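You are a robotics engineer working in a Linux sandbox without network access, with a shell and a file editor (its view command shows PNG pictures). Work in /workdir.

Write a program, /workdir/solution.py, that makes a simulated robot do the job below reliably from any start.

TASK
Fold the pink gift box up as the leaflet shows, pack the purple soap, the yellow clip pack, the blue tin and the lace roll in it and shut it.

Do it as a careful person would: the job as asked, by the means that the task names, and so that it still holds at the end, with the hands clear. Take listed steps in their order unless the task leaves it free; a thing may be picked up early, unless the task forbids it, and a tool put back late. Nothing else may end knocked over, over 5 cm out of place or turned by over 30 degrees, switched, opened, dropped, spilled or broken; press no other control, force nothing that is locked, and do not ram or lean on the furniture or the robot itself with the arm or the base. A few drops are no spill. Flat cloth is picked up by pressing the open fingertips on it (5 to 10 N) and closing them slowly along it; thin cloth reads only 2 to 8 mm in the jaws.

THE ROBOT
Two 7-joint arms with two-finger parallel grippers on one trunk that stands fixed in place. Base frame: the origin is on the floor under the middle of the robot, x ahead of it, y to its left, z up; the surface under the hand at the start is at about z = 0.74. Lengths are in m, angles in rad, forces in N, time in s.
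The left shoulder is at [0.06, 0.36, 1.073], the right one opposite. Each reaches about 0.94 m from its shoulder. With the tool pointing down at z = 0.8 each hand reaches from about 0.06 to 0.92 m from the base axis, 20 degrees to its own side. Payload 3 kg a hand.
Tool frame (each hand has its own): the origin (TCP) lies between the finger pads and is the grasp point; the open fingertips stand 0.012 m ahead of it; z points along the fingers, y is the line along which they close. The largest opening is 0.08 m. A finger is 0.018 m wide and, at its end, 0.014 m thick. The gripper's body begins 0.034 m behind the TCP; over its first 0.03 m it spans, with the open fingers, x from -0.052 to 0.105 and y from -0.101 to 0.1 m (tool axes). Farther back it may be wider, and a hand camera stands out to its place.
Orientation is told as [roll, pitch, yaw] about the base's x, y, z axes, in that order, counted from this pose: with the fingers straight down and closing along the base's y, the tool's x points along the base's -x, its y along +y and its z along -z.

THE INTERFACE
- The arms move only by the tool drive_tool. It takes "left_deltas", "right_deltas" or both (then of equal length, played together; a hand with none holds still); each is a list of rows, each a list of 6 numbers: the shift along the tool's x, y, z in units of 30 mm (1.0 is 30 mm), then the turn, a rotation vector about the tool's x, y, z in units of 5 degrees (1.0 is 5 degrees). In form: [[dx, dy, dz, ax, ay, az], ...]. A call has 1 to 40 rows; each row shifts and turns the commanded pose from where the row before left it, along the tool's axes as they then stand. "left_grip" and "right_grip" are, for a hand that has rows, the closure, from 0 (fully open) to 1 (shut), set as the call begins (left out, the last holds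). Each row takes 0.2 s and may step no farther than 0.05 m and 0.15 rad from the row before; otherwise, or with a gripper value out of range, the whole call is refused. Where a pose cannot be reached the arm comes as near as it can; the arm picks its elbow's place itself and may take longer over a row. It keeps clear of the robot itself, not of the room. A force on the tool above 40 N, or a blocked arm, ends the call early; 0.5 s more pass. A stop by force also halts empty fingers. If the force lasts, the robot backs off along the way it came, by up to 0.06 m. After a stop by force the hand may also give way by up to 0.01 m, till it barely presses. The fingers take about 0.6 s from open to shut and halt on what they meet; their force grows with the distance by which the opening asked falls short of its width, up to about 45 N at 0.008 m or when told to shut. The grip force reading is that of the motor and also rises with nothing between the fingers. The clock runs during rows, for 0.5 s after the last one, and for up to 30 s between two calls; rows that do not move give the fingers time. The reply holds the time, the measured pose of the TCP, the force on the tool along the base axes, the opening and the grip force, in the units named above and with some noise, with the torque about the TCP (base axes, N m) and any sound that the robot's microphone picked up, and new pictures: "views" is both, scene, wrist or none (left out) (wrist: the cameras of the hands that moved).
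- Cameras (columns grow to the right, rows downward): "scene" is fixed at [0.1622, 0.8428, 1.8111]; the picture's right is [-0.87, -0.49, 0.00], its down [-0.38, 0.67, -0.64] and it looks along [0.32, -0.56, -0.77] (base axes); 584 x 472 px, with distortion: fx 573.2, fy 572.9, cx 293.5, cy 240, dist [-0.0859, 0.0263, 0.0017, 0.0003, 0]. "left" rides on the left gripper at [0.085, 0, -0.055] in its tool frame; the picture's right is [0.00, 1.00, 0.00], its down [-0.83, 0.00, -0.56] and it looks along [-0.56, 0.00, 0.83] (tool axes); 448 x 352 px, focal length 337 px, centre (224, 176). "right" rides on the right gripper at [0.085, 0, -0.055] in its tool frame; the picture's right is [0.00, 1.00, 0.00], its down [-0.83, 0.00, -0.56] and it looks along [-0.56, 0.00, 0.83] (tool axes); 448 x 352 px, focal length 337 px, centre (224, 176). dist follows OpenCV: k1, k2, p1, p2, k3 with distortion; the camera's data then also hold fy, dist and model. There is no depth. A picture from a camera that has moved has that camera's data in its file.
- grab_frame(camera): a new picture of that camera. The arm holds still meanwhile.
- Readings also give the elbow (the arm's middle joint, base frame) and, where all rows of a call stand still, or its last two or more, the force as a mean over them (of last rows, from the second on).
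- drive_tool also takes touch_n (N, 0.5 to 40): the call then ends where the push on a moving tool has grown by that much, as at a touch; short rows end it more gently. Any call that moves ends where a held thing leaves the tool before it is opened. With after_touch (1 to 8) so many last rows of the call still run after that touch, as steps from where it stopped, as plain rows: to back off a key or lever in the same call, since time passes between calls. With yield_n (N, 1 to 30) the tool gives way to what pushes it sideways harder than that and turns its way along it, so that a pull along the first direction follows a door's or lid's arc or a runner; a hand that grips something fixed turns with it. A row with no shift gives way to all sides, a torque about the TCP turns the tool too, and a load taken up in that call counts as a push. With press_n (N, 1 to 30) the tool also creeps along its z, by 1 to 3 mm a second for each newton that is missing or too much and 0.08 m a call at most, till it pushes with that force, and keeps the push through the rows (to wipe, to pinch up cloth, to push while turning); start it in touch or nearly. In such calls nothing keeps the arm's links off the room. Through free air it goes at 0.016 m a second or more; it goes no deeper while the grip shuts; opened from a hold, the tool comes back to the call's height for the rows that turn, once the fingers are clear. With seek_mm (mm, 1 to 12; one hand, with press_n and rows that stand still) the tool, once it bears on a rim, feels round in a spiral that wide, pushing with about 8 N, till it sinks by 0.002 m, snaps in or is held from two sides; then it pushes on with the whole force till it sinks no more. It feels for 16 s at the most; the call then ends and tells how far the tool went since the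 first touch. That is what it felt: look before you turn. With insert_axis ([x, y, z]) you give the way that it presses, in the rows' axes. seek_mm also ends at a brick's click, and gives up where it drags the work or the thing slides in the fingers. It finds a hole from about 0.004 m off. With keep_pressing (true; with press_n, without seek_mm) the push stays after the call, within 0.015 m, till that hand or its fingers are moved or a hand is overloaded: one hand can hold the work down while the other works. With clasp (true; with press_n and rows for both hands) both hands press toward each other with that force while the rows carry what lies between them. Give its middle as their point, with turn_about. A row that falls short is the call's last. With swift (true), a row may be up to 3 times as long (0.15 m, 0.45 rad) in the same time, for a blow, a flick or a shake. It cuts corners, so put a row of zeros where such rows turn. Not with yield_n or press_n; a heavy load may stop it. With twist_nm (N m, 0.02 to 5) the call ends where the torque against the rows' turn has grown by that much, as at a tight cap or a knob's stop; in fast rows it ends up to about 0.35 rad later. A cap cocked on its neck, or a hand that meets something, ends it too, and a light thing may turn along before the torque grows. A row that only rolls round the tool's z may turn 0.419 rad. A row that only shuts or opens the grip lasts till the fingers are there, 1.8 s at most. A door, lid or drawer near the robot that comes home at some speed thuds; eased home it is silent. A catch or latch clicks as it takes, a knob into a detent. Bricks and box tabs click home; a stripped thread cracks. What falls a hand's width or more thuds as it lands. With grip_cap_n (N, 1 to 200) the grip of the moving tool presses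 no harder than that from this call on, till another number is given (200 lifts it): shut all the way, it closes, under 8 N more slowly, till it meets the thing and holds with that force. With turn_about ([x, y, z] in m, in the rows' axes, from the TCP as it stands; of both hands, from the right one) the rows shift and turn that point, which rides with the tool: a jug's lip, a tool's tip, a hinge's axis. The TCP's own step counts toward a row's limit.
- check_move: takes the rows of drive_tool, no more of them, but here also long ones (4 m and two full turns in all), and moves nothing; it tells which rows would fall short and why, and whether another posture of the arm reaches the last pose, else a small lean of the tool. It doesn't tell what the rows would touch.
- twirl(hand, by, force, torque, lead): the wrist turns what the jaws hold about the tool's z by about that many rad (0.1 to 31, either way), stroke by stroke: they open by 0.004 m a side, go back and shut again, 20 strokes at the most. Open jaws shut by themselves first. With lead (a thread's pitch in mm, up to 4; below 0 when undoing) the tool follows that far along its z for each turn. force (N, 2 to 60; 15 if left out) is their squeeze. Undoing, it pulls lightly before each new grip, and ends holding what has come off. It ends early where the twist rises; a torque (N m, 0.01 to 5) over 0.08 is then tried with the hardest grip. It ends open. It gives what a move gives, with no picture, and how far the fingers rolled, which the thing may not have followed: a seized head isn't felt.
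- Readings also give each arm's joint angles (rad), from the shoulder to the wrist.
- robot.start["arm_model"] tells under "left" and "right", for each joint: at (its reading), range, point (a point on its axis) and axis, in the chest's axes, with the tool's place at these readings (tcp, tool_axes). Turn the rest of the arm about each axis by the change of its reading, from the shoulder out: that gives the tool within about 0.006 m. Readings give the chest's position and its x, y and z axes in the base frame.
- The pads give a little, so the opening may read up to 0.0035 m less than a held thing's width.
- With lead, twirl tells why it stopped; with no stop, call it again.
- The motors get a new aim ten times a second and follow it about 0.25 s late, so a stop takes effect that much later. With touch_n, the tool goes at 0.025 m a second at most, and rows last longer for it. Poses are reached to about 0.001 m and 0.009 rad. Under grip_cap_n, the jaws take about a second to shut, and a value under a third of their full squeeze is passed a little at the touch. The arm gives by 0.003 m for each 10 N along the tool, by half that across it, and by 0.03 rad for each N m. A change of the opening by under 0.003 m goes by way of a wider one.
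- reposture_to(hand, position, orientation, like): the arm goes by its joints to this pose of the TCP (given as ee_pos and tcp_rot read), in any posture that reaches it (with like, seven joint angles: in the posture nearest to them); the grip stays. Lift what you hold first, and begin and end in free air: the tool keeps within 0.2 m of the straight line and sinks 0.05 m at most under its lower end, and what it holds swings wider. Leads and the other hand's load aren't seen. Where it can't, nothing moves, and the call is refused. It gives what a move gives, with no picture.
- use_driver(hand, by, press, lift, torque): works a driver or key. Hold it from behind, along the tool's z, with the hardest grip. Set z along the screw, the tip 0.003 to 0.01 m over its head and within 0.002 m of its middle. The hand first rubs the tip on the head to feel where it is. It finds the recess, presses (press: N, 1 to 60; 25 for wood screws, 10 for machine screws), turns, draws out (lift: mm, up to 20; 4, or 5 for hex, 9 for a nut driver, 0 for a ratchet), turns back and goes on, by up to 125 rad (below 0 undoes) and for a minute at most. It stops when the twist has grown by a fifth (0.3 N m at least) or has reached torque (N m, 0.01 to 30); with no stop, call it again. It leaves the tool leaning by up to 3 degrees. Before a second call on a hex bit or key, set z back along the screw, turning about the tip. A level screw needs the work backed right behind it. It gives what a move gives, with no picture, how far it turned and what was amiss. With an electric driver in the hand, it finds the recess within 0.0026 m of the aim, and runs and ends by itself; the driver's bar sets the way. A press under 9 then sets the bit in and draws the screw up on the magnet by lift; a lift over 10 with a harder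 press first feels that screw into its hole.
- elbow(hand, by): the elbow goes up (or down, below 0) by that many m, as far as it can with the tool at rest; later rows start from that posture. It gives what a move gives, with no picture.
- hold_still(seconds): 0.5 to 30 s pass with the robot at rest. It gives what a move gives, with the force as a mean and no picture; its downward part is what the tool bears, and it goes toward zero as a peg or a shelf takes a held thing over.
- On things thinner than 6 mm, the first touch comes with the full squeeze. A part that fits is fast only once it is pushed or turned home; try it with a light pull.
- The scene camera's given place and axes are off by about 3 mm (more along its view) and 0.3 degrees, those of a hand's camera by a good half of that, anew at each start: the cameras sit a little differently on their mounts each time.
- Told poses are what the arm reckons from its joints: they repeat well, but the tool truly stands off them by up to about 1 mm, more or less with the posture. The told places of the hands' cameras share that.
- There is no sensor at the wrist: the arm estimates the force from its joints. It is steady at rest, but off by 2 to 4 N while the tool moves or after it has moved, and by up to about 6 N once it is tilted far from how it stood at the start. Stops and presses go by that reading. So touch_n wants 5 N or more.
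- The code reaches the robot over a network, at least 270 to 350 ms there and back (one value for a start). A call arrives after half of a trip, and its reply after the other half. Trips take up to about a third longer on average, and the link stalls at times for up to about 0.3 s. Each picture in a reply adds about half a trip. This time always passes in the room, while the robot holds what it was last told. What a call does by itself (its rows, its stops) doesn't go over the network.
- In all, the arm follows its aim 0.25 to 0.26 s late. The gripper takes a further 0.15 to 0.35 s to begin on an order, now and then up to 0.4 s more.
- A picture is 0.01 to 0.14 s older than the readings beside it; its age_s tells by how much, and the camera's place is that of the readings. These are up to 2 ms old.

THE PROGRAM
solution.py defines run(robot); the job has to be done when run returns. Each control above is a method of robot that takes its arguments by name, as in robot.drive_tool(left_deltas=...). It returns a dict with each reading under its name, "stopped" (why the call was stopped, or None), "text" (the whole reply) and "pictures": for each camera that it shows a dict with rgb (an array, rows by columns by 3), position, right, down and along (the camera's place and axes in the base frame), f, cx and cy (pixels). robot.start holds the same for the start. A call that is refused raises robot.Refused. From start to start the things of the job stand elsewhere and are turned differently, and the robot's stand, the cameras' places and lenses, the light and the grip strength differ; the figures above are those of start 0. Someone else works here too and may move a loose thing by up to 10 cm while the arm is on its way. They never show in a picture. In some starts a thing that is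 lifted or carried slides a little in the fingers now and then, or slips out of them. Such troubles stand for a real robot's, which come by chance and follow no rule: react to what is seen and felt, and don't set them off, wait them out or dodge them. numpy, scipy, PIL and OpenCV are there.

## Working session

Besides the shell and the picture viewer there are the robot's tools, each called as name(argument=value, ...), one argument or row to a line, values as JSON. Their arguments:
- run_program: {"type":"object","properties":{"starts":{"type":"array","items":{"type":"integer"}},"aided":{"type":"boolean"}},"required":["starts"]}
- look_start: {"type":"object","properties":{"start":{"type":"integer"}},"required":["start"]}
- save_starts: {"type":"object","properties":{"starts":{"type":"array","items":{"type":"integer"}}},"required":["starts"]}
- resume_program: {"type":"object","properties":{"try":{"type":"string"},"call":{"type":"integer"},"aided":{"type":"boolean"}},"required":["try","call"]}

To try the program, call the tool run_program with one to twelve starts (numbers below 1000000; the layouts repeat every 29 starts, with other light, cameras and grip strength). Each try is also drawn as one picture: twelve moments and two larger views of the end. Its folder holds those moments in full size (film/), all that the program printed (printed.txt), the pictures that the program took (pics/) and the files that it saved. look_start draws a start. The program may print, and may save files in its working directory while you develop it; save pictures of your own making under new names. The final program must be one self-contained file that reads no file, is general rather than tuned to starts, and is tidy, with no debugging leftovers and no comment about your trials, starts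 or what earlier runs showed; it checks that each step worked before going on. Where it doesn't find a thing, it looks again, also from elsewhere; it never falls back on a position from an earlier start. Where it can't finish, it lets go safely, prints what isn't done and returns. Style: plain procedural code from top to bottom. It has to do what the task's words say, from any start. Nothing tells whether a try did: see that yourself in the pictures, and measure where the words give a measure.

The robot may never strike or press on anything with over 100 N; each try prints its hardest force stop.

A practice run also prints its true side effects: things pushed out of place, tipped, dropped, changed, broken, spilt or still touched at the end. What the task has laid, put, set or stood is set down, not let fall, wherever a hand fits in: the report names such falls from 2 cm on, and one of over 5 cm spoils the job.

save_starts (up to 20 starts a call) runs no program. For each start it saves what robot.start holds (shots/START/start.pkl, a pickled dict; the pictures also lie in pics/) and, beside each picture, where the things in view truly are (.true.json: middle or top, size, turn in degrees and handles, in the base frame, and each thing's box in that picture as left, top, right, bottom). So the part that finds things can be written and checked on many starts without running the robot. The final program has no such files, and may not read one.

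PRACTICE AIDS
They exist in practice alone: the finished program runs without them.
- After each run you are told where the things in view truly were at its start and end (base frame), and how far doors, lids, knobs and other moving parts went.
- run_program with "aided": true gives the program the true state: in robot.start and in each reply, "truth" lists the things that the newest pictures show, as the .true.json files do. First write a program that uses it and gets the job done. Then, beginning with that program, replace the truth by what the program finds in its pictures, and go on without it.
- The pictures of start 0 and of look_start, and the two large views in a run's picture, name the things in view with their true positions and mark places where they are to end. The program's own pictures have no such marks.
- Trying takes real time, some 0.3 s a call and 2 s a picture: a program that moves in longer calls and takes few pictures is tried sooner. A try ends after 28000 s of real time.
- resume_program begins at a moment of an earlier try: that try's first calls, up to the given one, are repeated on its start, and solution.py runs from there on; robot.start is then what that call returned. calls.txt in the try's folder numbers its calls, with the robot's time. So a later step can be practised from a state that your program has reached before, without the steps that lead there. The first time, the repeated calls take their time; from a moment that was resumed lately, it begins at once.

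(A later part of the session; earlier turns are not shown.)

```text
truly, parts that move: pink gift box right lid wing turns from 90 (shut) to 0 (open) degrees: 0 at the start, 0 to 96.6 on the way, 87.8 at the end; pink gift box right back ear turns from 90 (shut) to 0 (open) degrees: 0 at the start, -4.5 to 150 on the way, 89.6 at the end; pink gift box lid turns from 90 (shut) to 0 (open) degrees: -0 at the start, -0.1 to 90.6 on the way, 90.6 at the end; pink gift box back wall turns from 90 (shut) to 0 (open) degrees: -0 at the start, -0.8 to 90.5 on the way, 89.7 at the end; pink gift box lid flap turns from 90 (shut) to 0 (open) degrees: 0 at the start, 0 to 172 on the way, 102.3 at the end; pink gift box right side turns from 90 (shut) to 0 (open) degrees: 0 at the start, 0 to 136.7 on the way, 89.6 at the end; pink gift box left lid wing turns from 90 (shut) to 0 (open) degrees: 0 at the start, 0 to 96.4 on the way, 87.7 at the end; pink gift box left back ear turns from 90 (shut) to 0 (open) degrees: 0 at the start, -1.6 to 149.7 on the way, 89.6 at the end
The box is folded, packed and shut.

start 123: the program ran to its end; ended at 1169 s after 398 calls; force stops 0; side effects: none; picture: runs/092_start123/film.png
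truly, at the start (base frame, m): pink gift box middle [0.58, 0.207, 0.741], turned 1.0 degrees; purple soap middle [0.559, -0.118, 0.757], turned 61.0 degrees; pink gift box inside top [0.58, 0.209, 0.743], turned 1.0 degrees; yellow clip pack middle [0.6, -0.045, 0.756], turned 61.0 degrees; blue tin middle [0.68, -0.089, 0.757], turned 61.0 degrees; lace roll middle [0.639, -0.163, 0.757], turned 61.0 degrees; board of goods middle [0.617, -0.103, 0.744], turned 61.0 degrees; pink gift box left back ear middle [0.463, 0.296, 0.741], turned to 0.0 degrees (shut 90.0, open 0.0); pink gift box back wall middle [0.579, 0.299, 0.741], turned to -0.0 degrees (shut 90.0, open 0.0); pink gift box left lid wing middle [0.473, 0.386, 0.741], turned to 0.0 degrees (shut 90.0, open 0.0); pink gift box left side middle [0.464, 0.206, 0.741], turned to 0.0 degrees (shut 90.0, open 0.0); pink gift box lid middle [0.578, 0.385, 0.741], turned to -0.0 degrees (shut 90.0, open 0.0); pink gift box inner wall middle [0.583, 0.061, 0.741], turned to -0.0 degrees (shut 90.0, open 0.0); pink gift box lid flap middle [0.577, 0.466, 0.741], turned to 0.0 degrees (shut 90.0, open 0.0); pink gift box right back ear middle [0.695, 0.3, 0.741], turned to 0.0 degrees (shut 90.0, open 0.0); pink gift box left front ear middle [0.466, 0.113, 0.741], turned to -0.0 degrees (shut 90.0, open 0.0)
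truly, at the end (base frame, m): pink gift box middle [0.487, 0.107, 0.741], turned -70.0 degrees; pink gift box left lid wing middle [0.459, 0.19, 0.772], turned to 87.7 degrees (shut 90.0, open 0.0); pink gift box right lid wing middle [0.518, 0.025, 0.772], turned to 87.8 degrees (shut 90.0, open 0.0); pink gift box left side middle [0.456, 0.193, 0.766], turned to 89.2 degrees (shut 90.0, open 0.0); pink gift box right side middle [0.518, 0.021, 0.766], turned to 89.8 degrees (shut 90.0, open 0.0); pink gift box left back ear middle [0.525, 0.189, 0.766], turned to 90.0 degrees (shut 90.0, open 0.0); pink gift box right front ear middle [0.448, 0.027, 0.766], turned to 89.6 degrees (shut 90.0, open 0.0); pink gift box wall top middle [0.427, 0.086, 0.791], turned to 82.5 degrees (shut 90.0, open 0.0); pink gift box lid middle [0.491, 0.109, 0.79], turned to 90.0 degrees (shut 90.0, open 0.0); pink gift box lid flap middle [0.438, 0.089, 0.77], turned to 102.6 degrees (shut 90.0, open 0.0); pink gift box inner wall middle [0.431, 0.087, 0.767], turned to 96.6 degrees (shut 90.0, open 0.0); pink gift box back wall middle [0.549, 0.129, 0.766], turned to 90.5 degrees (shut 90.0, open 0.0); pink gift box front wall middle [0.424, 0.084, 0.766], turned to 89.5 degrees (shut 90.0, open 0.0); board of goods middle [0.617, -0.103, 0.744], turned 61.0 degrees
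truly, parts that move: pink gift box left back ear turns from 90 (shut) to 0 (open) degrees: 0 at the start, -0.2 to 152.1 on the way, 90 at the end; pink gift box back wall turns from 90 (shut) to 0 (open) degrees: -0 at the start, -0.7 to 90.5 on the way, 90.5 at the end; pink gift box left lid wing turns from 90 (shut) to 0 (open) degrees: 0 at the start, 0 to 96.6 on the way, 87.7 at the end; pink gift box left side turns from 90 (shut) to 0 (open) degrees: 0 at the start, 0 to 134.2 on the way, 89.2 at the end; pink gift box lid turns from 90 (shut) to 0 (open) degrees: -0 at the start, -0.1 to 90 on the way, 90 at the end; pink gift box inner wall turns from 90 (shut) to 0 (open) degrees: -0 at the start, -0 to 108 on the way, 96.6 at the end; pink gift box lid flap turns from 90 (shut) to 0 (open) degrees: 0 at the start, 0 to 172 on the way, 102.6 at the end; pink gift box right back ear turns from 90 (shut) to 0 (open) degrees: 0 at the start, -0.9 to 150.1 on the way, 90 at the end
The box is folded, packed and shut.

start 124: the program ran to its end; ended at 1234 s after 419 calls; force stops 0; side effects: none; picture: runs/092_start124/film.png
truly, at the start (base frame, m): pink gift box middle [0.422, 0.19, 0.741], turned -63.0 degrees; purple soap middle [0.489, -0.158, 0.757], turned 125.0 degrees; pink gift box inside top [0.424, 0.191, 0.743], turned -63.0 degrees; yellow clip pack middle [0.441, -0.089, 0.756], turned 125.0 degrees; blue tin middle [0.516, -0.037, 0.757], turned 125.0 degrees; lace roll middle [0.564, -0.106, 0.757], turned 125.0 degrees; pink gift box lid middle [0.58, 0.271, 0.741], turned to -0.0 degrees (shut 90.0, open 0.0); pink gift box lid flap middle [0.653, 0.308, 0.741], turned to 0.0 degrees (shut 90.0, open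 0.0); board of goods middle [0.5, -0.099, 0.744], turned 125.0 degrees; pink gift box left lid wing middle [0.535, 0.366, 0.741], turned to 0.0 degrees (shut 90.0, open 0.0); pink gift box back wall middle [0.503, 0.232, 0.741], turned to -0.0 degrees (shut 90.0, open 0.0); pink gift box right lid wing middle [0.63, 0.178, 0.741], turned to 0.0 degrees (shut 90.0, open 0.0); pink gift box left back ear middle [0.45, 0.335, 0.741], turned to 0.0 degrees (shut 90.0, open 0.0); pink gift box right back ear middle [0.556, 0.128, 0.741], turned to 0.0 degrees (shut 90.0, open 0.0); pink gift box left side middle [0.369, 0.294, 0.741], turned to 0.0 degrees (shut 90.0, open 0.0); pink gift box right side middle [0.475, 0.087, 0.741], turned to 0.0 degrees (shut 90.0, open 0.0)
truly, at the end (base frame, m): pink gift box middle [0.456, 0.126, 0.741], turned -71.0 degrees; pink gift box left lid wing middle [0.429, 0.21, 0.771], turned to 87.7 degrees (shut 90.0, open 0.0); pink gift box right lid wing middle [0.487, 0.044, 0.771], turned to 87.7 degrees (shut 90.0, open 0.0); pink gift box right side middle [0.486, 0.04, 0.766], turned to 89.2 degrees (shut 90.0, open 0.0); pink gift box left side middle [0.425, 0.213, 0.766], turned to 89.2 degrees (shut 90.0, open 0.0); pink gift box right front ear middle [0.417, 0.046, 0.766], turned to 89.6 degrees (shut 90.0, open 0.0); pink gift box left back ear middle [0.494, 0.208, 0.766], turned to 90.0 degrees (shut 90.0, open 0.0); board of goods middle [0.5, -0.099, 0.744], turned 125.0 degrees; pink gift box wall top middle [0.396, 0.105, 0.791], turned to 82.8 degrees (shut 90.0, open 0.0); pink gift box lid middle [0.46, 0.128, 0.79], turned to 90.3 degrees (shut 90.0, open 0.0); pink gift box lid flap middle [0.407, 0.109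, 0.769], turned to 102.2 degrees (shut 90.0, open 0.0); pink gift box inner wall middle [0.4, 0.106, 0.767], turned to 96.3 degrees (shut 90.0, open 0.0); pink gift box front wall middle [0.393, 0.104, 0.766], turned to 89.5 degrees (shut 90.0, open 0.0); pink gift box back wall middle [0.519, 0.148, 0.766], turned to 90.5 degrees (shut 90.0, open 0.0)
truly, parts that move: pink gift box lid turns from 90 (shut) to 0 (open) degrees: -0 at the start, -0.1 to 90.3 on the way, 90.3 at the end; pink gift box lid flap turns from 90 (shut) to 0 (open) degrees: 0 at the start, 0 to 172 on the way, 102.2 at the end; pink gift box left lid wing turns from 90 (shut) to 0 (open) degrees: 0 at the start, 0 to 96.1 on the way, 87.7 at the end; pink gift box back wall turns from 90 (shut) to 0 (open) degrees: -0 at the start, -0.6 to 90.5 on the way, 90.5 at the end; pink gift box right lid wing turns from 90 (shut) to 0 (open) degrees: 0 at the start, 0 to 97.4 on the way, 87.7 at the end; pink gift box left back ear turns from 90 (shut) to 0 (open) degrees: 0 at the start, -2.4 to 153 on the way, 90 at the end; pink gift box right back ear turns from 90 (shut) to 0 (open) degrees: 0 at the start, -4.3 to 149.3 on the way, 90 at the end; pink gift box left side turns from 90 (shut) to 0 (open) degrees: 0 at the start, 0 to 135.6 on the way, 89.2 at the end
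The box is folded, packed and shut.

start 125: the program ran to its end; ended at 1128 s after 373 calls; force stops 0; side effects: none; picture: runs/092_start125/film.png
truly, at the start (base frame, m): pink gift box middle [0.546, 0.177, 0.741], turned 119.0 degrees; purple soap middle [0.493, -0.081, 0.757], turned -30.0 degrees; pink gift box inside top [0.545, 0.176, 0.743], turned 119.0 degrees; yellow clip pack middle [0.565, -0.124, 0.756], turned -30.0 degrees; blue tin middle [0.519, -0.202, 0.757], turned -30.0 degrees; lace roll middle [0.447, -0.16, 0.757], turned -30.0 degrees; pink gift box left side middle [0.603, 0.075, 0.741], turned to -0.0 degrees (shut 90.0, open 0.0); pink gift box front wall middle [0.626, 0.221, 0.741], turned to -0.0 degrees (shut 90.0, open 0.0); pink gift box left front ear middle [0.684, 0.12, 0.741], turned to -0.0 degrees (shut 90.0, open 0.0); pink gift box wall top middle [0.65, 0.235, 0.741], turned to -0.0 degrees (shut 90.0, open 0.0); pink gift box inner wall middle [0.674, 0.248, 0.741], turned to 0.0 degrees (shut 90.0, open 0.0); pink gift box back wall middle [0.467, 0.132, 0.741], turned to -0.0 degrees (shut 90.0, open 0.0); pink gift box left back ear middle [0.523, 0.031, 0.741], turned to 0.0 degrees (shut 90.0, open 0.0); pink gift box right side middle [0.49, 0.278, 0.741], turned to 0.0 degrees (shut 90.0, open 0.0); pink gift box right front ear middle [0.571, 0.323, 0.741], turned to -0.0 degrees (shut 90.0, open 0.0); pink gift box right back ear middle [0.411, 0.234, 0.741], turned to 0.0 degrees (shut 90.0, open 0.0)
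truly, at the end (base frame, m): pink gift box middle [0.471, 0.081, 0.741], turned -71.0 degrees; pink gift box left lid wing middle [0.444, 0.165, 0.772], turned to 87.7 degrees (shut 90.0, open 0.0); pink gift box right lid wing middle [0.501, -0.001, 0.772], turned to 87.7 degrees (shut 90.0, open 0.0); pink gift box right side middle [0.501, -0.005, 0.766], turned to 89.2 degrees (shut 90.0, open 0.0); pink gift box left side middle [0.441, 0.168, 0.766], turned to 89.2 degrees (shut 90.0, open 0.0); pink gift box right front ear middle [0.431, 0.002, 0.766], turned to 89.6 degrees (shut 90.0, open 0.0); pink gift box left back ear middle [0.51, 0.163, 0.766], turned to 90.0 degrees (shut 90.0, open 0.0); board of goods middle [0.507, -0.14, 0.744], turned -30.0 degrees; pink gift box wall top middle [0.411, 0.061, 0.791], turned to 82.6 degrees (shut 90.0, open 0.0); pink gift box lid middle [0.475, 0.083, 0.79], turned to 89.6 degrees (shut 90.0, open 0.0); pink gift box lid flap middle [0.421, 0.064, 0.771], turned to 102.6 degrees (shut 90.0, open 0.0); pink gift box inner wall middle [0.414, 0.062, 0.767], turned to 96.5 degrees (shut 90.0, open 0.0); pink gift box front wall middle [0.408, 0.06, 0.766], turned to 89.5 degrees (shut 90.0, open 0.0); pink gift box back wall middle [0.534, 0.103, 0.766], turned to 90.5 degrees (shut 90.0, open 0.0)
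truly, parts that move: pink gift box left side turns from 90 (shut) to 0 (open) degrees: -0 at the start, -0 to 135.3 on the way, 89.2 at the end; pink gift box front wall turns from 90 (shut) to 0 (open) degrees: -0 at the start, -0.2 to 90.6 on the way, 89.5 at the end; pink gift box left front ear turns from 90 (shut) to 0 (open) degrees: -0 at the start, -1.9 to 151.6 on the way, 89.6 at the end; pink gift box wall top turns from 90 (shut) to 0 (open) degrees: -0 at the start, -0 to 98.2 on the way, 82.6 at the end; pink gift box inner wall turns from 90 (shut) to 0 (open) degrees: 0 at the start, 0 to 108.1 on the way, 96.5 at the end; pink gift box back wall turns from 90 (shut) to 0 (open) degrees: -0 at the start, -0.6 to 90.5 on the way, 90.5 at the end; pink gift box left back ear turns from 90 (shut) to 0 (open) degrees: 0 at the start, -1.9 to 150.3 on the way, 90 at the end; pink gift box right side turns from 90 (shut) to 0 (open) degrees: 0 at the start, 0 to 135.5 on the way, 89.2 at the end
The box is folded, packed and shut.

start 126: the program ran to its end; ended at 1107 s after 378 calls; force stops 0; side effects: none; picture: runs/092_start126/film.png
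truly, at the start (base frame, m): pink gift box middle [0.468, 0.231, 0.741], turned -75.0 degrees; purple soap middle [0.567, -0.197, 0.757], turned -132.0 degrees; pink gift box inside top [0.47, 0.232, 0.743], turned -75.0 degrees; yellow clip pack middle [0.51, -0.259, 0.756], turned -132.0 degrees; blue tin middle [0.443, -0.198, 0.757], turned -132.0 degrees; lace roll middle [0.499, -0.136, 0.757], turned -132.0 degrees; board of goods middle [0.507, -0.199, 0.744], turned -132.0 degrees; pink gift box back wall middle [0.556, 0.255, 0.741], turned to -0.0 degrees (shut 90.0, open 0.0); pink gift box right side middle [0.498, 0.119, 0.741], turned to 0.0 degrees (shut 90.0, open 0.0); pink gift box right back ear middle [0.586, 0.143, 0.741], turned to 0.0 degrees (shut 90.0, open 0.0); pink gift box front wall middle [0.38, 0.208, 0.741], turned to -0.0 degrees (shut 90.0, open 0.0); pink gift box right front ear middle [0.408, 0.096, 0.741], turned to -0.0 degrees (shut 90.0, open 0.0); pink gift box wall top middle [0.353, 0.201, 0.741], turned to -0.0 degrees (shut 90.0, open 0.0); pink gift box left side middle [0.438, 0.344, 0.741], turned to 0.0 degrees (shut 90.0, open 0.0); pink gift box lid middle [0.64, 0.277, 0.741], turned to -0.0 degrees (shut 90.0, open 0.0); pink gift box left back ear middle [0.526, 0.367, 0.741], turned to 0.0 degrees (shut 90.0, open 0.0)
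truly, at the end (base frame, m): pink gift box middle [0.482, 0.082, 0.741], turned -70.0 degrees; pink gift box left lid wing middle [0.454, 0.165, 0.772], turned to 87.9 degrees (shut 90.0, open 0.0); pink gift box right lid wing middle [0.513, 0.0, 0.772], turned to 87.8 degrees (shut 90.0, open 0.0); pink gift box left side middle [0.452, 0.168, 0.766], turned to 90.0 degrees (shut 90.0, open 0.0); pink gift box right side middle [0.513, -0.005, 0.766], turned to 89.6 degrees (shut 90.0, open 0.0); pink gift box right front ear middle [0.444, 0.002, 0.766], turned to 89.6 degrees (shut 90.0, open 0.0); pink gift box left back ear middle [0.52, 0.163, 0.766], turned to 90.0 degrees (shut 90.0, open 0.0); pink gift box wall top middle [0.423, 0.06, 0.791], turned to 80.9 degrees (shut 90.0, open 0.0); pink gift box lid middle [0.487, 0.083, 0.791], turned to 89.4 degrees (shut 90.0, open 0.0); board of goods middle [0.507, -0.199, 0.744], turned -132.0 degrees; pink gift box lid flap middle [0.433, 0.064, 0.771], turned to 102.6 degrees (shut 90.0, open 0.0); pink gift box inner wall middle [0.426, 0.062, 0.767], turned to 98.1 degrees (shut 90.0, open 0.0); pink gift box front wall middle [0.42, 0.059, 0.766], turned to 89.5 degrees (shut 90.0, open 0.0); pink gift box back wall middle [0.545, 0.104, 0.766], turned to 90.5 degrees (shut 90.0, open 0.0)
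truly, parts that move: pink gift box back wall turns from 90 (shut) to 0 (open) degrees: -0 at the start, -0.7 to 90.5 on the way, 90.5 at the end; pink gift box right side turns from 90 (shut) to 0 (open) degrees: 0 at the start, 0 to 135.9 on the way, 89.6 at the end; pink gift box right back ear turns from 90 (shut) to 0 (open) degrees: 0 at the start, -2.9 to 149.6 on the way, 90 at the end; pink gift box front wall turns from 90 (shut) to 0 (open) degrees: -0 at the start, -0.2 to 90.5 on the way, 89.5 at the end; pink gift box right front ear turns from 90 (shut) to 0 (open) degrees: -0 at the start, -3 to 151 on the way, 89.6 at the end; pink gift box wall top turns from 90 (shut) to 0 (open) degrees: -0 at the start, -0 to 98.2 on the way, 80.9 at the end; pink gift box left side turns from 90 (shut) to 0 (open) degrees: 0 at the start, 0 to 134.8 on the way, 90 at the end; pink gift box lid turns from 90 (shut) to 0 (open) degrees: -0 at the start, -0.1 to 89.4 on the way, 89.4 at the end
yellow clip pack: a finger came down on something
The box is folded, packed and shut.

start 127: the program ran to its end; ended at 1123 s after 365 calls; force stops 0; side effects: none; picture: runs/092_start127/film.png
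truly, at the start (base frame, m): pink gift box middle [0.506, 0.131, 0.741], turned -24.0 degrees; purple soap middle [0.37, -0.289, 0.757], turned 88.0 degrees; pink gift box inside top [0.506, 0.132, 0.743], turned -24.0 degrees; yellow clip pack middle [0.373, -0.205, 0.756], turned 88.0 degrees; blue tin middle [0.464, -0.208, 0.757], turned 88.0 degrees; lace roll middle [0.461, -0.292, 0.757], turned 88.0 degrees; pink gift box right front ear middle [0.574, -0.001, 0.741], turned to -0.0 degrees (shut 90.0, open 0.0); pink gift box right side middle [0.612, 0.084, 0.741], turned to 0.0 degrees (shut 90.0, open 0.0); pink gift box front wall middle [0.469, 0.047, 0.741], turned to -0.0 degrees (shut 90.0, open 0.0); pink gift box wall top middle [0.458, 0.022, 0.741], turned to -0.0 degrees (shut 90.0, open 0.0); pink gift box inner wall middle [0.446, -0.003, 0.741], turned to -0.0 degrees (shut 90.0, open 0.0); pink gift box right back ear middle [0.648, 0.167, 0.741], turned to 0.0 degrees (shut 90.0, open 0.0); pink gift box back wall middle [0.543, 0.214, 0.741], turned to -0.0 degrees (shut 90.0, open 0.0); box leaflet middle [0.863, 0.049, 0.873], turned -91.0 degrees; pink gift box left front ear middle [0.362, 0.093, 0.741], turned to -0.0 degrees (shut 90.0, open 0.0); pink gift box left side middle [0.399, 0.178, 0.741], turned to 0.0 degrees (shut 90.0, open 0.0)
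truly, at the end (base frame, m): pink gift box middle [0.477, 0.089, 0.741], turned -71.0 degrees; pink gift box left lid wing middle [0.452, 0.173, 0.772], turned to 87.7 degrees (shut 90.0, open 0.0); pink gift box left side middle [0.448, 0.176, 0.766], turned to 89.2 degrees (shut 90.0, open 0.0); pink gift box right front ear middle [0.437, 0.009, 0.766], turned to 89.6 degrees (shut 90.0, open 0.0); pink gift box right lid wing middle [0.508, 0.007, 0.772], turned to 87.7 degrees (shut 90.0, open 0.0); pink gift box right side middle [0.507, 0.002, 0.766], turned to 89.2 degrees (shut 90.0, open 0.0); pink gift box wall top middle [0.417, 0.068, 0.791], turned to 81.8 degrees (shut 90.0, open 0.0); pink gift box lid middle [0.483, 0.091, 0.791], turned to 91.4 degrees (shut 90.0, open 0.0); pink gift box lid flap middle [0.429, 0.072, 0.771], turned to 101.6 degrees (shut 90.0, open 0.0); pink gift box inner wall middle [0.421, 0.07, 0.767], turned to 97.3 degrees (shut 90.0, open 0.0); pink gift box front wall middle [0.414, 0.067, 0.766], turned to 89.5 degrees (shut 90.0, open 0.0); pink gift box back wall middle [0.541, 0.11, 0.766], turned to 88.6 degrees (shut 90.0, open 0.0); board of goods middle [0.414, -0.248, 0.744], turned 88.0 degrees
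truly, parts that move: pink gift box right front ear turns from 90 (shut) to 0 (open) degrees: -0 at the start, -4 to 152.1 on the way, 89.6 at the end; pink gift box right side turns from 90 (shut) to 0 (open) degrees: 0 at the start, 0 to 136.5 on the way, 89.2 at the end; pink gift box front wall turns from 90 (shut) to 0 (open) degrees: -0 at the start, -0 to 90.5 on the way, 89.5 at the end; pink gift box wall top turns from 90 (shut) to 0 (open) degrees: -0 at the start, -0 to 98.1 on the way, 81.8 at the end; pink gift box inner wall turns from 90 (shut) to 0 (open) degrees: -0 at the start, -0 to 107.8 on the way, 97.3 at the end; pink gift box right back ear turns from 90 (shut) to 0 (open) degrees: 0 at the start, -4 to 152.4 on the way, 90 at the end; pink gift box back wall turns from 90 (shut) to 0 (open) degrees: -0 at the start, -0.6 to 90.5 on the way, 88.6 at the end; pink gift box left front ear turns from 90 (shut) to 0 (open) degrees: -0 at the start, -1.4 to 151.6 on the way, 89.6 at the end
The box is folded, packed and shut.

start 128: the program ran to its end; ended at 1139 s after 383 calls; force stops 0; side effects: none; picture: runs/092_start128/film.png
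truly, at the start (base frame, m): pink gift box middle [0.436, 0.156, 0.741], turned -88.0 degrees; purple soap middle [0.55, -0.137, 0.757], turned 55.0 degrees; pink gift box inside top [0.438, 0.156, 0.743], turned -88.0 degrees; yellow clip pack middle [0.599, -0.068, 0.756], turned 55.0 degrees; blue tin middle [0.673, -0.121, 0.757], turned 55.0 degrees; lace roll middle [0.625, -0.189, 0.757], turned 55.0 degrees; board of goods middle [0.61, -0.127, 0.744], turned 55.0 degrees; pink gift box left lid wing middle [0.613, 0.267, 0.741], turned to 0.0 degrees (shut 90.0, open 0.0); pink gift box lid middle [0.614, 0.162, 0.741], turned to -0.0 degrees (shut 90.0, open 0.0); box leaflet middle [0.876, 0.19, 0.873], turned -87.0 degrees; pink gift box lid flap middle [0.695, 0.164, 0.741], turned to 0.0 degrees (shut 90.0, open 0.0); pink gift box left back ear middle [0.523, 0.275, 0.741], turned to 0.0 degrees (shut 90.0, open 0.0); pink gift box back wall middle [0.528, 0.159, 0.741], turned to -0.0 degrees (shut 90.0, open 0.0); pink gift box right lid wing middle [0.62, 0.057, 0.741], turned to 0.0 degrees (shut 90.0, open 0.0); pink gift box left side middle [0.432, 0.272, 0.741], turned to 0.0 degrees (shut 90.0, open 0.0); pink gift box right back ear middle [0.531, 0.043, 0.741], turned to 0.0 degrees (shut 90.0, open 0.0)
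truly, at the end (base frame, m): pink gift box middle [0.468, 0.087, 0.741], turned -70.0 degrees; pink gift box left lid wing middle [0.441, 0.171, 0.771], turned to 87.8 degrees (shut 90.0, open 0.0); pink gift box right lid wing middle [0.5, 0.006, 0.771], turned to 87.8 degrees (shut 90.0, open 0.0); pink gift box left side middle [0.437, 0.174, 0.766], turned to 89.7 degrees (shut 90.0, open 0.0); pink gift box right side middle [0.498, 0.001, 0.766], turned to 89.7 degrees (shut 90.0, open 0.0); pink gift box left back ear middle [0.506, 0.169, 0.766], turned to 89.5 degrees (shut 90.0, open 0.0); pink gift box right front ear middle [0.429, 0.007, 0.766], turned to 89.6 degrees (shut 90.0, open 0.0); pink gift box wall top middle [0.408, 0.066, 0.791], turned to 81.6 degrees (shut 90.0, open 0.0); pink gift box lid middle [0.473, 0.089, 0.79], turned to 91.9 degrees (shut 90.0, open 0.0); pink gift box lid flap middle [0.419, 0.07, 0.769], turned to 101.2 degrees (shut 90.0, open 0.0); pink gift box inner wall middle [0.411, 0.067, 0.767], turned to 97.4 degrees (shut 90.0, open 0.0); pink gift box back wall middle [0.531, 0.11, 0.766], turned to 88.8 degrees (shut 90.0, open 0.0); pink gift box front wall middle [0.405, 0.065, 0.766], turned to 89.5 degrees (shut 90.0, open 0.0); board of goods middle [0.61, -0.127, 0.744], turned 55.0 degrees; box leaflet middle [0.876, 0.19, 0.873], turned -87.0 degrees
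truly, parts that move: pink gift box left lid wing turns from 90 (shut) to 0 (open) degrees: 0 at the start, 0 to 100.9 on the way, 87.8 at the end; pink gift box lid turns from 90 (shut) to 0 (open) degrees: -0 at the start, -0.1 to 91.9 on the way, 91.9 at the end; pink gift box lid flap turns from 90 (shut) to 0 (open) degrees: 0 at the start, 0 to 172 on the way, 101.2 at the end; pink gift box left back ear turns from 90 (shut) to 0 (open) degrees: 0 at the start, -3 to 148.2 on the way, 89.5 at the end; pink gift box back wall turns from 90 (shut) to 0 (open) degrees: -0 at the start, -0.8 to 90.5 on the way, 88.8 at the end; pink gift box right lid wing turns from 90 (shut) to 0 (open) degrees: 0 at the start, 0 to 94.1 on the way, 87.8 at the end; pink gift box left side turns from 90 (shut) to 0 (open) degrees: 0 at the start, 0 to 136 on the way, 89.7 at the end; pink gift box right back ear turns from 90 (shut) to 0 (open) degrees: 0 at the start, -1.1 to 151.9 on the way, 90 at the end
The box is folded, packed and shut.

start 129: the program ran to its end; ended at 1105 s after 369 calls; force stops 0; side effects: none; picture: runs/092_start129/film.png
truly, at the start (base frame, m): pink gift box middle [0.5, 0.16, 0.741], turned -20.0 degrees; purple soap middle [0.545, -0.148, 0.757], turned 14.0 degrees; pink gift box inside top [0.501, 0.162, 0.743], turned -20.0 degrees; yellow clip pack middle [0.627, -0.128, 0.756], turned 14.0 degrees; blue tin middle [0.649, -0.216, 0.757], turned 14.0 degrees; lace roll middle [0.567, -0.237, 0.757], turned 14.0 degrees; board of goods middle [0.597, -0.18, 0.744], turned 14.0 degrees; pink gift box right back ear middle [0.64, 0.207, 0.741], turned to 0.0 degrees (shut 90.0, open 0.0); pink gift box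 right lid wing middle [0.66, 0.295, 0.741], turned to 0.0 degrees (shut 90.0, open 0.0); pink gift box back wall middle [0.531, 0.246, 0.741], turned to -0.0 degrees (shut 90.0, open 0.0); pink gift box lid middle [0.559, 0.327, 0.741], turned to -0.0 degrees (shut 90.0, open 0.0); pink gift box right side middle [0.61, 0.121, 0.741], turned to 0.0 degrees (shut 90.0, open 0.0); pink gift box lid flap middle [0.587, 0.404, 0.741], turned to 0.0 degrees (shut 90.0, open 0.0); box leaflet middle [0.955, 0.177, 0.873], turned -91.0 degrees; pink gift box right front ear middle [0.578, 0.034, 0.741], turned to -0.0 degrees (shut 90.0, open 0.0); pink gift box left lid wing middle [0.461, 0.365, 0.741], turned to 0.0 degrees (shut 90.0, open 0.0)
truly, at the end (base frame, m): pink gift box middle [0.485, 0.088, 0.741], turned -70.0 degrees; pink gift box left lid wing middle [0.458, 0.172, 0.772], turned to 87.7 degrees (shut 90.0, open 0.0); pink gift box right lid wing middle [0.516, 0.006, 0.772], turned to 87.7 degrees (shut 90.0, open 0.0); pink gift box left side middle [0.454, 0.175, 0.766], turned to 89.2 degrees (shut 90.0, open 0.0); pink gift box right side middle [0.516, 0.002, 0.766], turned to 89.2 degrees (shut 90.0, open 0.0); pink gift box right front ear middle [0.446, 0.008, 0.766], turned to 89.6 degrees (shut 90.0, open 0.0); pink gift box left back ear middle [0.523, 0.17, 0.766], turned to 89.9 degrees (shut 90.0, open 0.0); pink gift box wall top middle [0.425, 0.067, 0.791], turned to 82.6 degrees (shut 90.0, open 0.0); pink gift box lid middle [0.49, 0.09, 0.79], turned to 90.5 degrees (shut 90.0, open 0.0); pink gift box lid flap middle [0.436, 0.071, 0.77], turned to 101.4 degrees (shut 90.0, open 0.0); pink gift box inner wall middle [0.429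, 0.068, 0.767], turned to 96.5 degrees (shut 90.0, open 0.0); pink gift box front wall middle [0.422, 0.066, 0.766], turned to 89.5 degrees (shut 90.0, open 0.0); pink gift box back wall middle [0.548, 0.11, 0.766], turned to 89.7 degrees (shut 90.0, open 0.0); board of goods middle [0.597, -0.18, 0.744], turned 14.0 degrees
truly, parts that move: pink gift box right back ear turns from 90 (shut) to 0 (open) degrees: 0 at the start, -3 to 149.6 on the way, 89.5 at the end; pink gift box right lid wing turns from 90 (shut) to 0 (open) degrees: 0 at the start, 0 to 96.7 on the way, 87.7 at the end; pink gift box back wall turns from 90 (shut) to 0 (open) degrees: -0 at the start, -0.7 to 90.5 on the way, 89.7 at the end; pink gift box lid turns from 90 (shut) to 0 (open) degrees: -0 at the start, -0 to 90.5 on the way, 90.5 at the end; pink gift box right side turns from 90 (shut) to 0 (open) degrees: 0 at the start, 0 to 136 on the way, 89.2 at the end; pink gift box lid flap turns from 90 (shut) to 0 (open) degrees: 0 at the start, 0 to 172 on the way, 101.4 at the end; pink gift box right front ear turns from 90 (shut) to 0 (open) degrees: -0 at the start, -3.1 to 151.6 on the way, 89.6 at the end; pink gift box left lid wing turns from 90 (shut) to 0 (open) degrees: 0 at the start, 0 to 100.3 on the way, 87.7 at the end
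on the way to a look: the left arm fell short
blue tin: stopped in row 8 (right hand): the held thing left the tool; the commanded pose is now the measured one
The box is folded, packed and shut.

start 130: the program ran to its end; ended at 1175 s after 393 calls; force stops 0; side effects: none; picture: runs/092_start130/film.png
truly, at the start (base frame, m): pink gift box middle [0.483, 0.289, 0.741], turned 13.0 degrees; purple soap middle [0.627, -0.072, 0.757], turned 70.0 degrees; pink gift box inside top [0.483, 0.29, 0.743], turned 13.0 degrees; yellow clip pack middle [0.656, 0.007, 0.756], turned 70.0 degrees; blue tin middle [0.741, -0.025, 0.757], turned 70.0 degrees; lace roll middle [0.712, -0.104, 0.757], turned 70.0 degrees; pink gift box left side middle [0.37, 0.263, 0.741], turned to 0.0 degrees (shut 90.0, open 0.0); pink gift box back wall middle [0.463, 0.378, 0.741], turned to -0.0 degrees (shut 90.0, open 0.0); pink gift box front wall middle [0.503, 0.2, 0.741], turned to -0.0 degrees (shut 90.0, open 0.0); pink gift box left back ear middle [0.35, 0.352, 0.741], turned to 0.0 degrees (shut 90.0, open 0.0); pink gift box wall top middle [0.509, 0.172, 0.741], turned to -0.0 degrees (shut 90.0, open 0.0); pink gift box left front ear middle [0.39, 0.173, 0.741], turned to -0.0 degrees (shut 90.0, open 0.0); pink gift box right side middle [0.597, 0.314, 0.741], turned to 0.0 degrees (shut 90.0, open 0.0); pink gift box inner wall middle [0.515, 0.146, 0.741], turned to -0.0 degrees (shut 90.0, open 0.0); pink gift box right back ear middle [0.577, 0.403, 0.741], turned to 0.0 degrees (shut 90.0, open 0.0); pink gift box lid middle [0.445, 0.462, 0.741], turned to -0.0 degrees (shut 90.0, open 0.0)
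truly, at the end (base frame, m): pink gift box right front ear middle [0.485, 0.034, 0.766], turned to 89.6 degrees (shut 90.0, open 0.0); pink gift box left back ear middle [0.536, 0.206, 0.766], turned to 90.0 degrees (shut 90.0, open 0.0); pink gift box left lid wing middle [0.471, 0.197, 0.772], turned to 87.9 degrees (shut 90.0, open 0.0); pink gift box right lid wing middle [0.556, 0.044, 0.772], turned to 87.8 degrees (shut 90.0, open 0.0); pink gift box right side middle [0.555, 0.039, 0.766], turned to 89.5 degrees (shut 90.0, open 0.0); pink gift box left side middle [0.467, 0.2, 0.766], turned to 90.0 degrees (shut 90.0, open 0.0); pink gift box wall top middle [0.455, 0.089, 0.791], turned to 80.1 degrees (shut 90.0, open 0.0); pink gift box lid middle [0.516, 0.122, 0.79], turned to 91.2 degrees (shut 90.0, open 0.0); pink gift box lid flap middle [0.466, 0.094, 0.77], turned to 101.0 degrees (shut 90.0, open 0.0); pink gift box inner wall middle [0.459, 0.091, 0.768], turned to 98.9 degrees (shut 90.0, open 0.0); pink gift box front wall middle [0.452, 0.087, 0.766], turned to 89.5 degrees (shut 90.0, open 0.0); pink gift box back wall middle [0.57, 0.151, 0.766], turned to 89.4 degrees (shut 90.0, open 0.0); board of goods middle [0.682, -0.048, 0.744], turned 70.0 degrees; box leaflet middle [0.918, 0.233, 0.873], turned -90.0 degrees
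truly, parts that move: pink gift box left side turns from 90 (shut) to 0 (open) degrees: 0 at the start, 0 to 134.9 on the way, 90 at the end; pink gift box back wall turns from 90 (shut) to 0 (open) degrees: -0 at the start, -0.6 to 90.5 on the way, 89.4 at the end; pink gift box front wall turns from 90 (shut) to 0 (open) degrees: -0 at the start, -0.1 to 90.5 on the way, 89.5 at the end; pink gift box left back ear turns from 90 (shut) to 0 (open) degrees: 0 at the start, -1.3 to 155.8 on the way, 90 at the end; pink gift box wall top turns from 90 (shut) to 0 (open) degrees: -0 at the start, -0 to 98.2 on the way, 80.1 at the end; pink gift box left front ear turns from 90 (shut) to 0 (open) degrees: -0 at the start, -1.3 to 151.8 on the way, 89.6 at the end; pink gift box right side turns from 90 (shut) to 0 (open) degrees: 0 at the start, 0 to 136.2 on the way, 89.5 at the end; pink gift box inner wall turns from 90 (shut) to 0 (open) degrees: -0 at the start, -0 to 104.7 on the way, 98.9 at the end
The box is folded, packed and shut.

start 131: the program ran to its end; ended at 1206 s after 404 calls; force stops 0; side effects: none; picture: runs/092_start131/film.png
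truly, at the start (base frame, m): pink gift box middle [0.602, 0.225, 0.741], turned -49.0 degrees; purple soap middle [0.64, 0.004, 0.757], turned -61.0 degrees; pink gift box inside top [0.603, 0.226, 0.743], turned -49.0 degrees; yellow clip pack middle [0.681, -0.07, 0.756], turned -61.0 degrees; blue tin middle [0.601, -0.114, 0.757], turned -61.0 degrees; lace roll middle [0.561, -0.04, 0.757], turned -61.0 degrees; pink gift box left side middle [0.526, 0.312, 0.741], turned to 0.0 degrees (shut 90.0, open 0.0); pink gift box left front ear middle [0.456, 0.252, 0.741], turned to -0.0 degrees (shut 90.0, open 0.0); pink gift box left back ear middle [0.594, 0.372, 0.741], turned to 0.0 degrees (shut 90.0, open 0.0); board of goods middle [0.623, -0.054, 0.744], turned -61.0 degrees; pink gift box front wall middle [0.533, 0.165, 0.741], turned to -0.0 degrees (shut 90.0, open 0.0); pink gift box back wall middle [0.671, 0.284, 0.741], turned to -0.0 degrees (shut 90.0, open 0.0); pink gift box wall top middle [0.512, 0.146, 0.741], turned to -0.0 degrees (shut 90.0, open 0.0); pink gift box inner wall middle [0.491, 0.129, 0.741], turned to -0.0 degrees (shut 90.0, open 0.0); pink gift box left lid wing middle [0.669, 0.422, 0.741], turned to 0.0 degrees (shut 90.0, open 0.0); pink gift box lid middle [0.736, 0.341, 0.741], turned to -0.0 degrees (shut 90.0, open 0.0)
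truly, at the end (base frame, m): pink gift box left back ear middle [0.531, 0.205, 0.766], turned to 89.6 degrees (shut 90.0, open 0.0); pink gift box right front ear middle [0.486, 0.031, 0.766], turned to 89.6 degrees (shut 90.0, open 0.0); pink gift box left lid wing middle [0.467, 0.194, 0.771], turned to 87.8 degrees (shut 90.0, open 0.0); pink gift box right lid wing middle [0.556, 0.043, 0.771], turned to 87.8 degrees (shut 90.0, open 0.0); pink gift box right side middle [0.556, 0.039, 0.766], turned to 89.5 degrees (shut 90.0, open 0.0); pink gift box left side middle [0.462, 0.196, 0.766], turned to 89.3 degrees (shut 90.0, open 0.0); pink gift box wall top middle [0.454, 0.085, 0.791], turned to 81.8 degrees (shut 90.0, open 0.0); pink gift box lid middle [0.513, 0.12, 0.789], turned to 91.4 degrees (shut 90.0, open 0.0); pink gift box inner wall middle [0.458, 0.087, 0.767], turned to 97.2 degrees (shut 90.0, open 0.0); pink gift box lid flap middle [0.465, 0.091, 0.768], turned to 101.7 degrees (shut 90.0, open 0.0); pink gift box front wall middle [0.452, 0.083, 0.766], turned to 89.5 degrees (shut 90.0, open 0.0); pink gift box back wall middle [0.566, 0.151, 0.766], turned to 89.8 degrees (shut 90.0, open 0.0); board of goods middle [0.623, -0.054, 0.744], turned -61.0 degrees
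truly, parts that move: pink gift box left side turns from 90 (shut) to 0 (open) degrees: 0 at the start, 0 to 134.9 on the way, 89.3 at the end; pink gift box left front ear turns from 90 (shut) to 0 (open) degrees: -0 at the start, -1.2 to 152.4 on the way, 89.6 at the end; pink gift box left back ear turns from 90 (shut) to 0 (open) degrees: 0 at the start, -1.2 to 149.8 on the way, 89.6 at the end; pink gift box front wall turns from 90 (shut) to 0 (open) degrees: -0 at the start, -0.2 to 90.5 on the way, 89.5 at the end; pink gift box back wall turns from 90 (shut) to 0 (open) degrees: -0 at the start, -0.5 to 90.5 on the way, 89.8 at the end; pink gift box wall top turns from 90 (shut) to 0 (open) degrees: -0 at the start, -0 to 98.1 on the way, 81.8 at the end; pink gift box inner wall turns from 90 (shut) to 0 (open) degrees: -0 at the start, -0 to 106.5 on the way, 97.2 at the end; pink gift box left lid wing turns from 90 (shut) to 0 (open) degrees: 0 at the start, 0 to 97.3 on the way, 87.8 at the end
The box is folded, packed and shut.
```

```bash
cd /workdir && ls runs/092_start129 runs/092_start129/pics | tail -60 && ls runs/092_start129/film && tail -90 runs/092_start129/calls.txt | cut -c1-170 | head -50
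```

```text
352_left.json
352_left.png
352_right.json
352_right.png
356_left.json
356_left.png
356_right.json
356_right.png
362_left.json
362_left.png
362_right.json
362_right.png
363_left.json
363_left.png
363_right.json
363_right.png
366_left.json
366_left.png
366_right.json
366_right.png
370_left.json
370_left.png
370_right.json
370_right.png
375_left.json
375_left.png
375_right.json
375_right.png
377_left.json
377_left.png
377_right.json
377_right.png
378_left.json
378_left.png
378_right.json
378_right.png
382_left.json
382_left.png
382_right.json
382_right.png
388_left.json
388_left.png
388_right.json
388_right.png
392_left.json
392_left.png
392_right.json
392_right.png
410_left.json
410_left.png
410_right.json
410_right.png
415_left.json
415_left.png
415_right.json
415_right.png
422_left.json
422_left.png
422_right.json
422_right.png
00_0s.png
01_47s.png
02_75s.png
03_126s.png
04_187s.png
05_270s.png
06_338s.png
07_472s.png
08_655s.png
09_859s.png
10_957s.png
11_1105s.png
280 815.1 s drive_tool
281 817.2 s drive_tool
282 820.1 s drive_tool
283 824.4 s drive_tool
284 825.7 s drive_tool
285 827.3 s drive_tool
286 835.0 s drive_tool
287 840.0 s drive_tool
288 841.7 s reposture_to
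289 842.8 s reposture_to
290 848.9 s drive_tool
291 851.0 s drive_tool
292 853.2 s drive_tool
293 856.9 s drive_tool
294 859.3 s drive_tool
295 861.5 s hold_still
296 865.6 s drive_tool
297 869.1 s reposture_to
298 870.2 s reposture_to
299 871.6 s drive_tool
300 876.1 s drive_tool
301 877.7 s reposture_to
302 878.9 s reposture_to
303 884.9 s drive_tool
304 887.3 s drive_tool
305 889.5 s drive_tool
306 893.3 s drive_tool
307 898.6 s drive_tool
308 902.7 s drive_tool
309 906.4 s drive_tool
310 908.4 s drive_tool
311 910.3 s drive_tool
312 914.9 s drive_tool
313 920.0 s drive_tool
314 921.5 s reposture_to
315 922.6 s reposture_to
316 928.5 s drive_tool
317 930.6 s drive_tool
318 932.8 s drive_tool
319 936.7 s drive_tool
320 942.1 s drive_tool
321 944.5 s drive_tool
322 948.2 s drive_tool
323 950.5 s drive_tool
324 952.5 s drive_tool
325 957.2 s drive_tool
326 960.1 s drive_tool
327 963.3 s drive_tool
328 964.8 s check_move
329 965.9 s reposture_to
```

View /workdir/runs/092_start129/film.png

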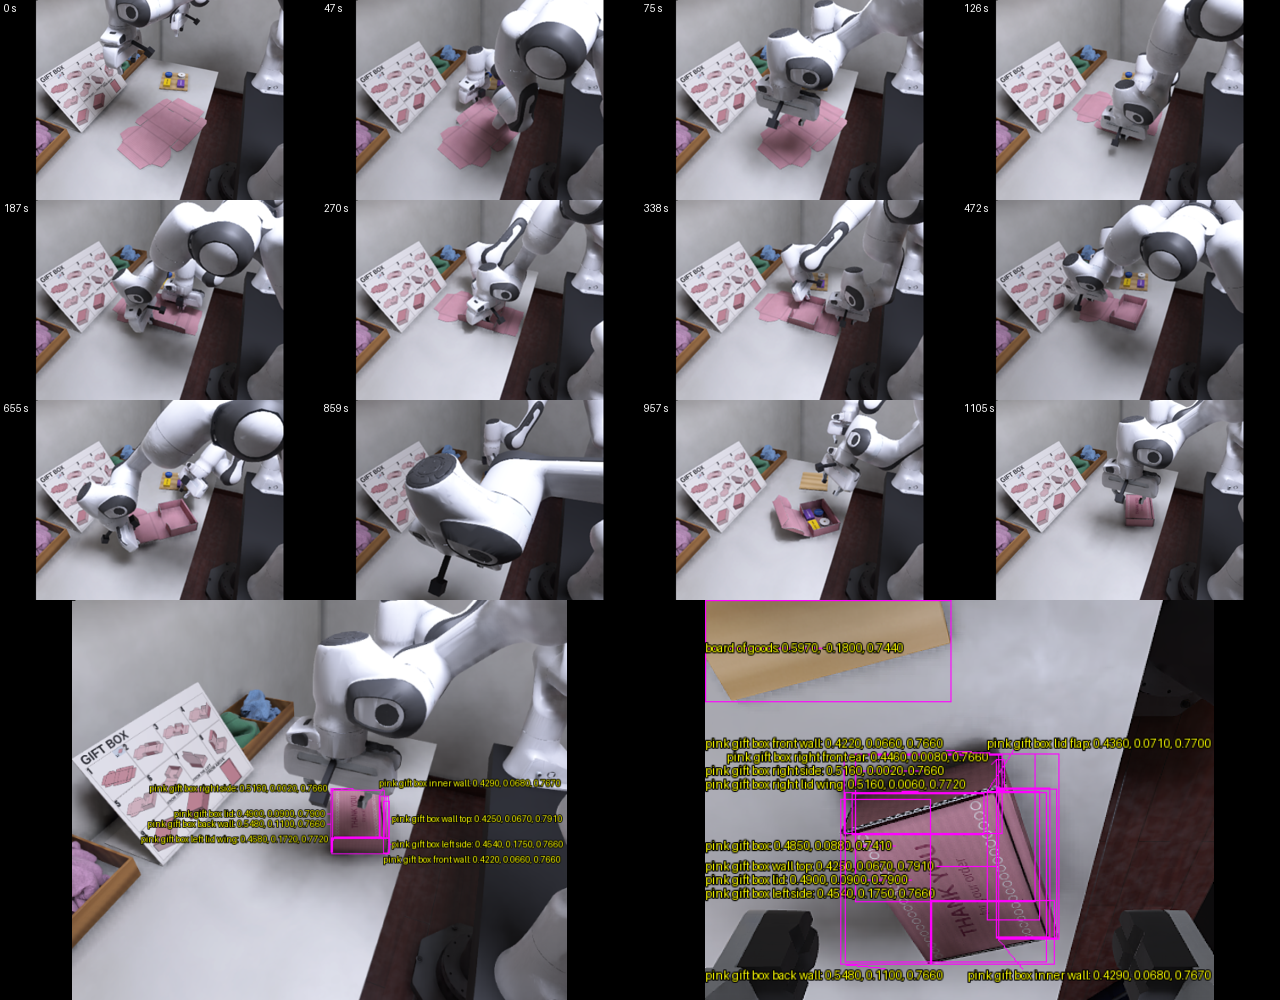

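```bash
cd /workdir && cat > tmp/endm.py <<'E'
import sys,glob,os,cv2,numpy as np
run=sys.argv[1]
tiles=[]
for d in sorted(glob.glob(f'runs/{run}_start*')):
    nums=sorted({int(os.path.basename(p).split('_')[0]) for p in glob.glob(d+'/pics/*_right.png')})
    def score(n,h):
        p=f'{d}/pics/{n:03d}_{h}.png'
        if not os.path.exists(p): return -1
        hsv=cv2.cvtColor(cv2.imread(p),cv2.COLOR_BGR2HSV).astype(float);hu=hsv[...,0]*2;s=hsv[...,1]/255;v=hsv[...,2]
        return min(((hu>lo)&(hu<hi)&(s>0.3)&(v>40)).sum() for lo,hi in((250,285),(210,240),(42,68)))
    n=nums[-5]
    h=max(('left','right'),key=lambda h:score(n,h))
    a=cv2.imread(f'{d}/pics/{n:03d}_{h}.png'); b=cv2.imread(f'{d}/pics/{nums[-1]:03d}_right.png')
    t=np.hstack([cv2.resize(x,(264,208),interpolation=cv2.INTER_AREA) for x in (a,b)])
    cv2.putText(t,d.split('start')[1],(4,16),0,0.55,(0,255,255),2)
    tiles.append(t)
while len(tiles)%3: tiles.append(tiles[0]*0)
cv2.imwrite('tmp/m1.png',np.vstack([np.hstack(tiles[i:i+3]) for i in range(0,len(tiles),3)]))
E
python3 tmp/endm.py 092; cat runs/092_start1*/printed.txt | sort | uniq -c
```

```text
     12 The box is folded, packed and shut.
      1 blue tin: stopped in row 8 (right hand): the held thing left the tool; the commanded pose is now the measured one
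      2 on the way to a look: the left arm fell short
      1 yellow clip pack: a finger came down on something
```

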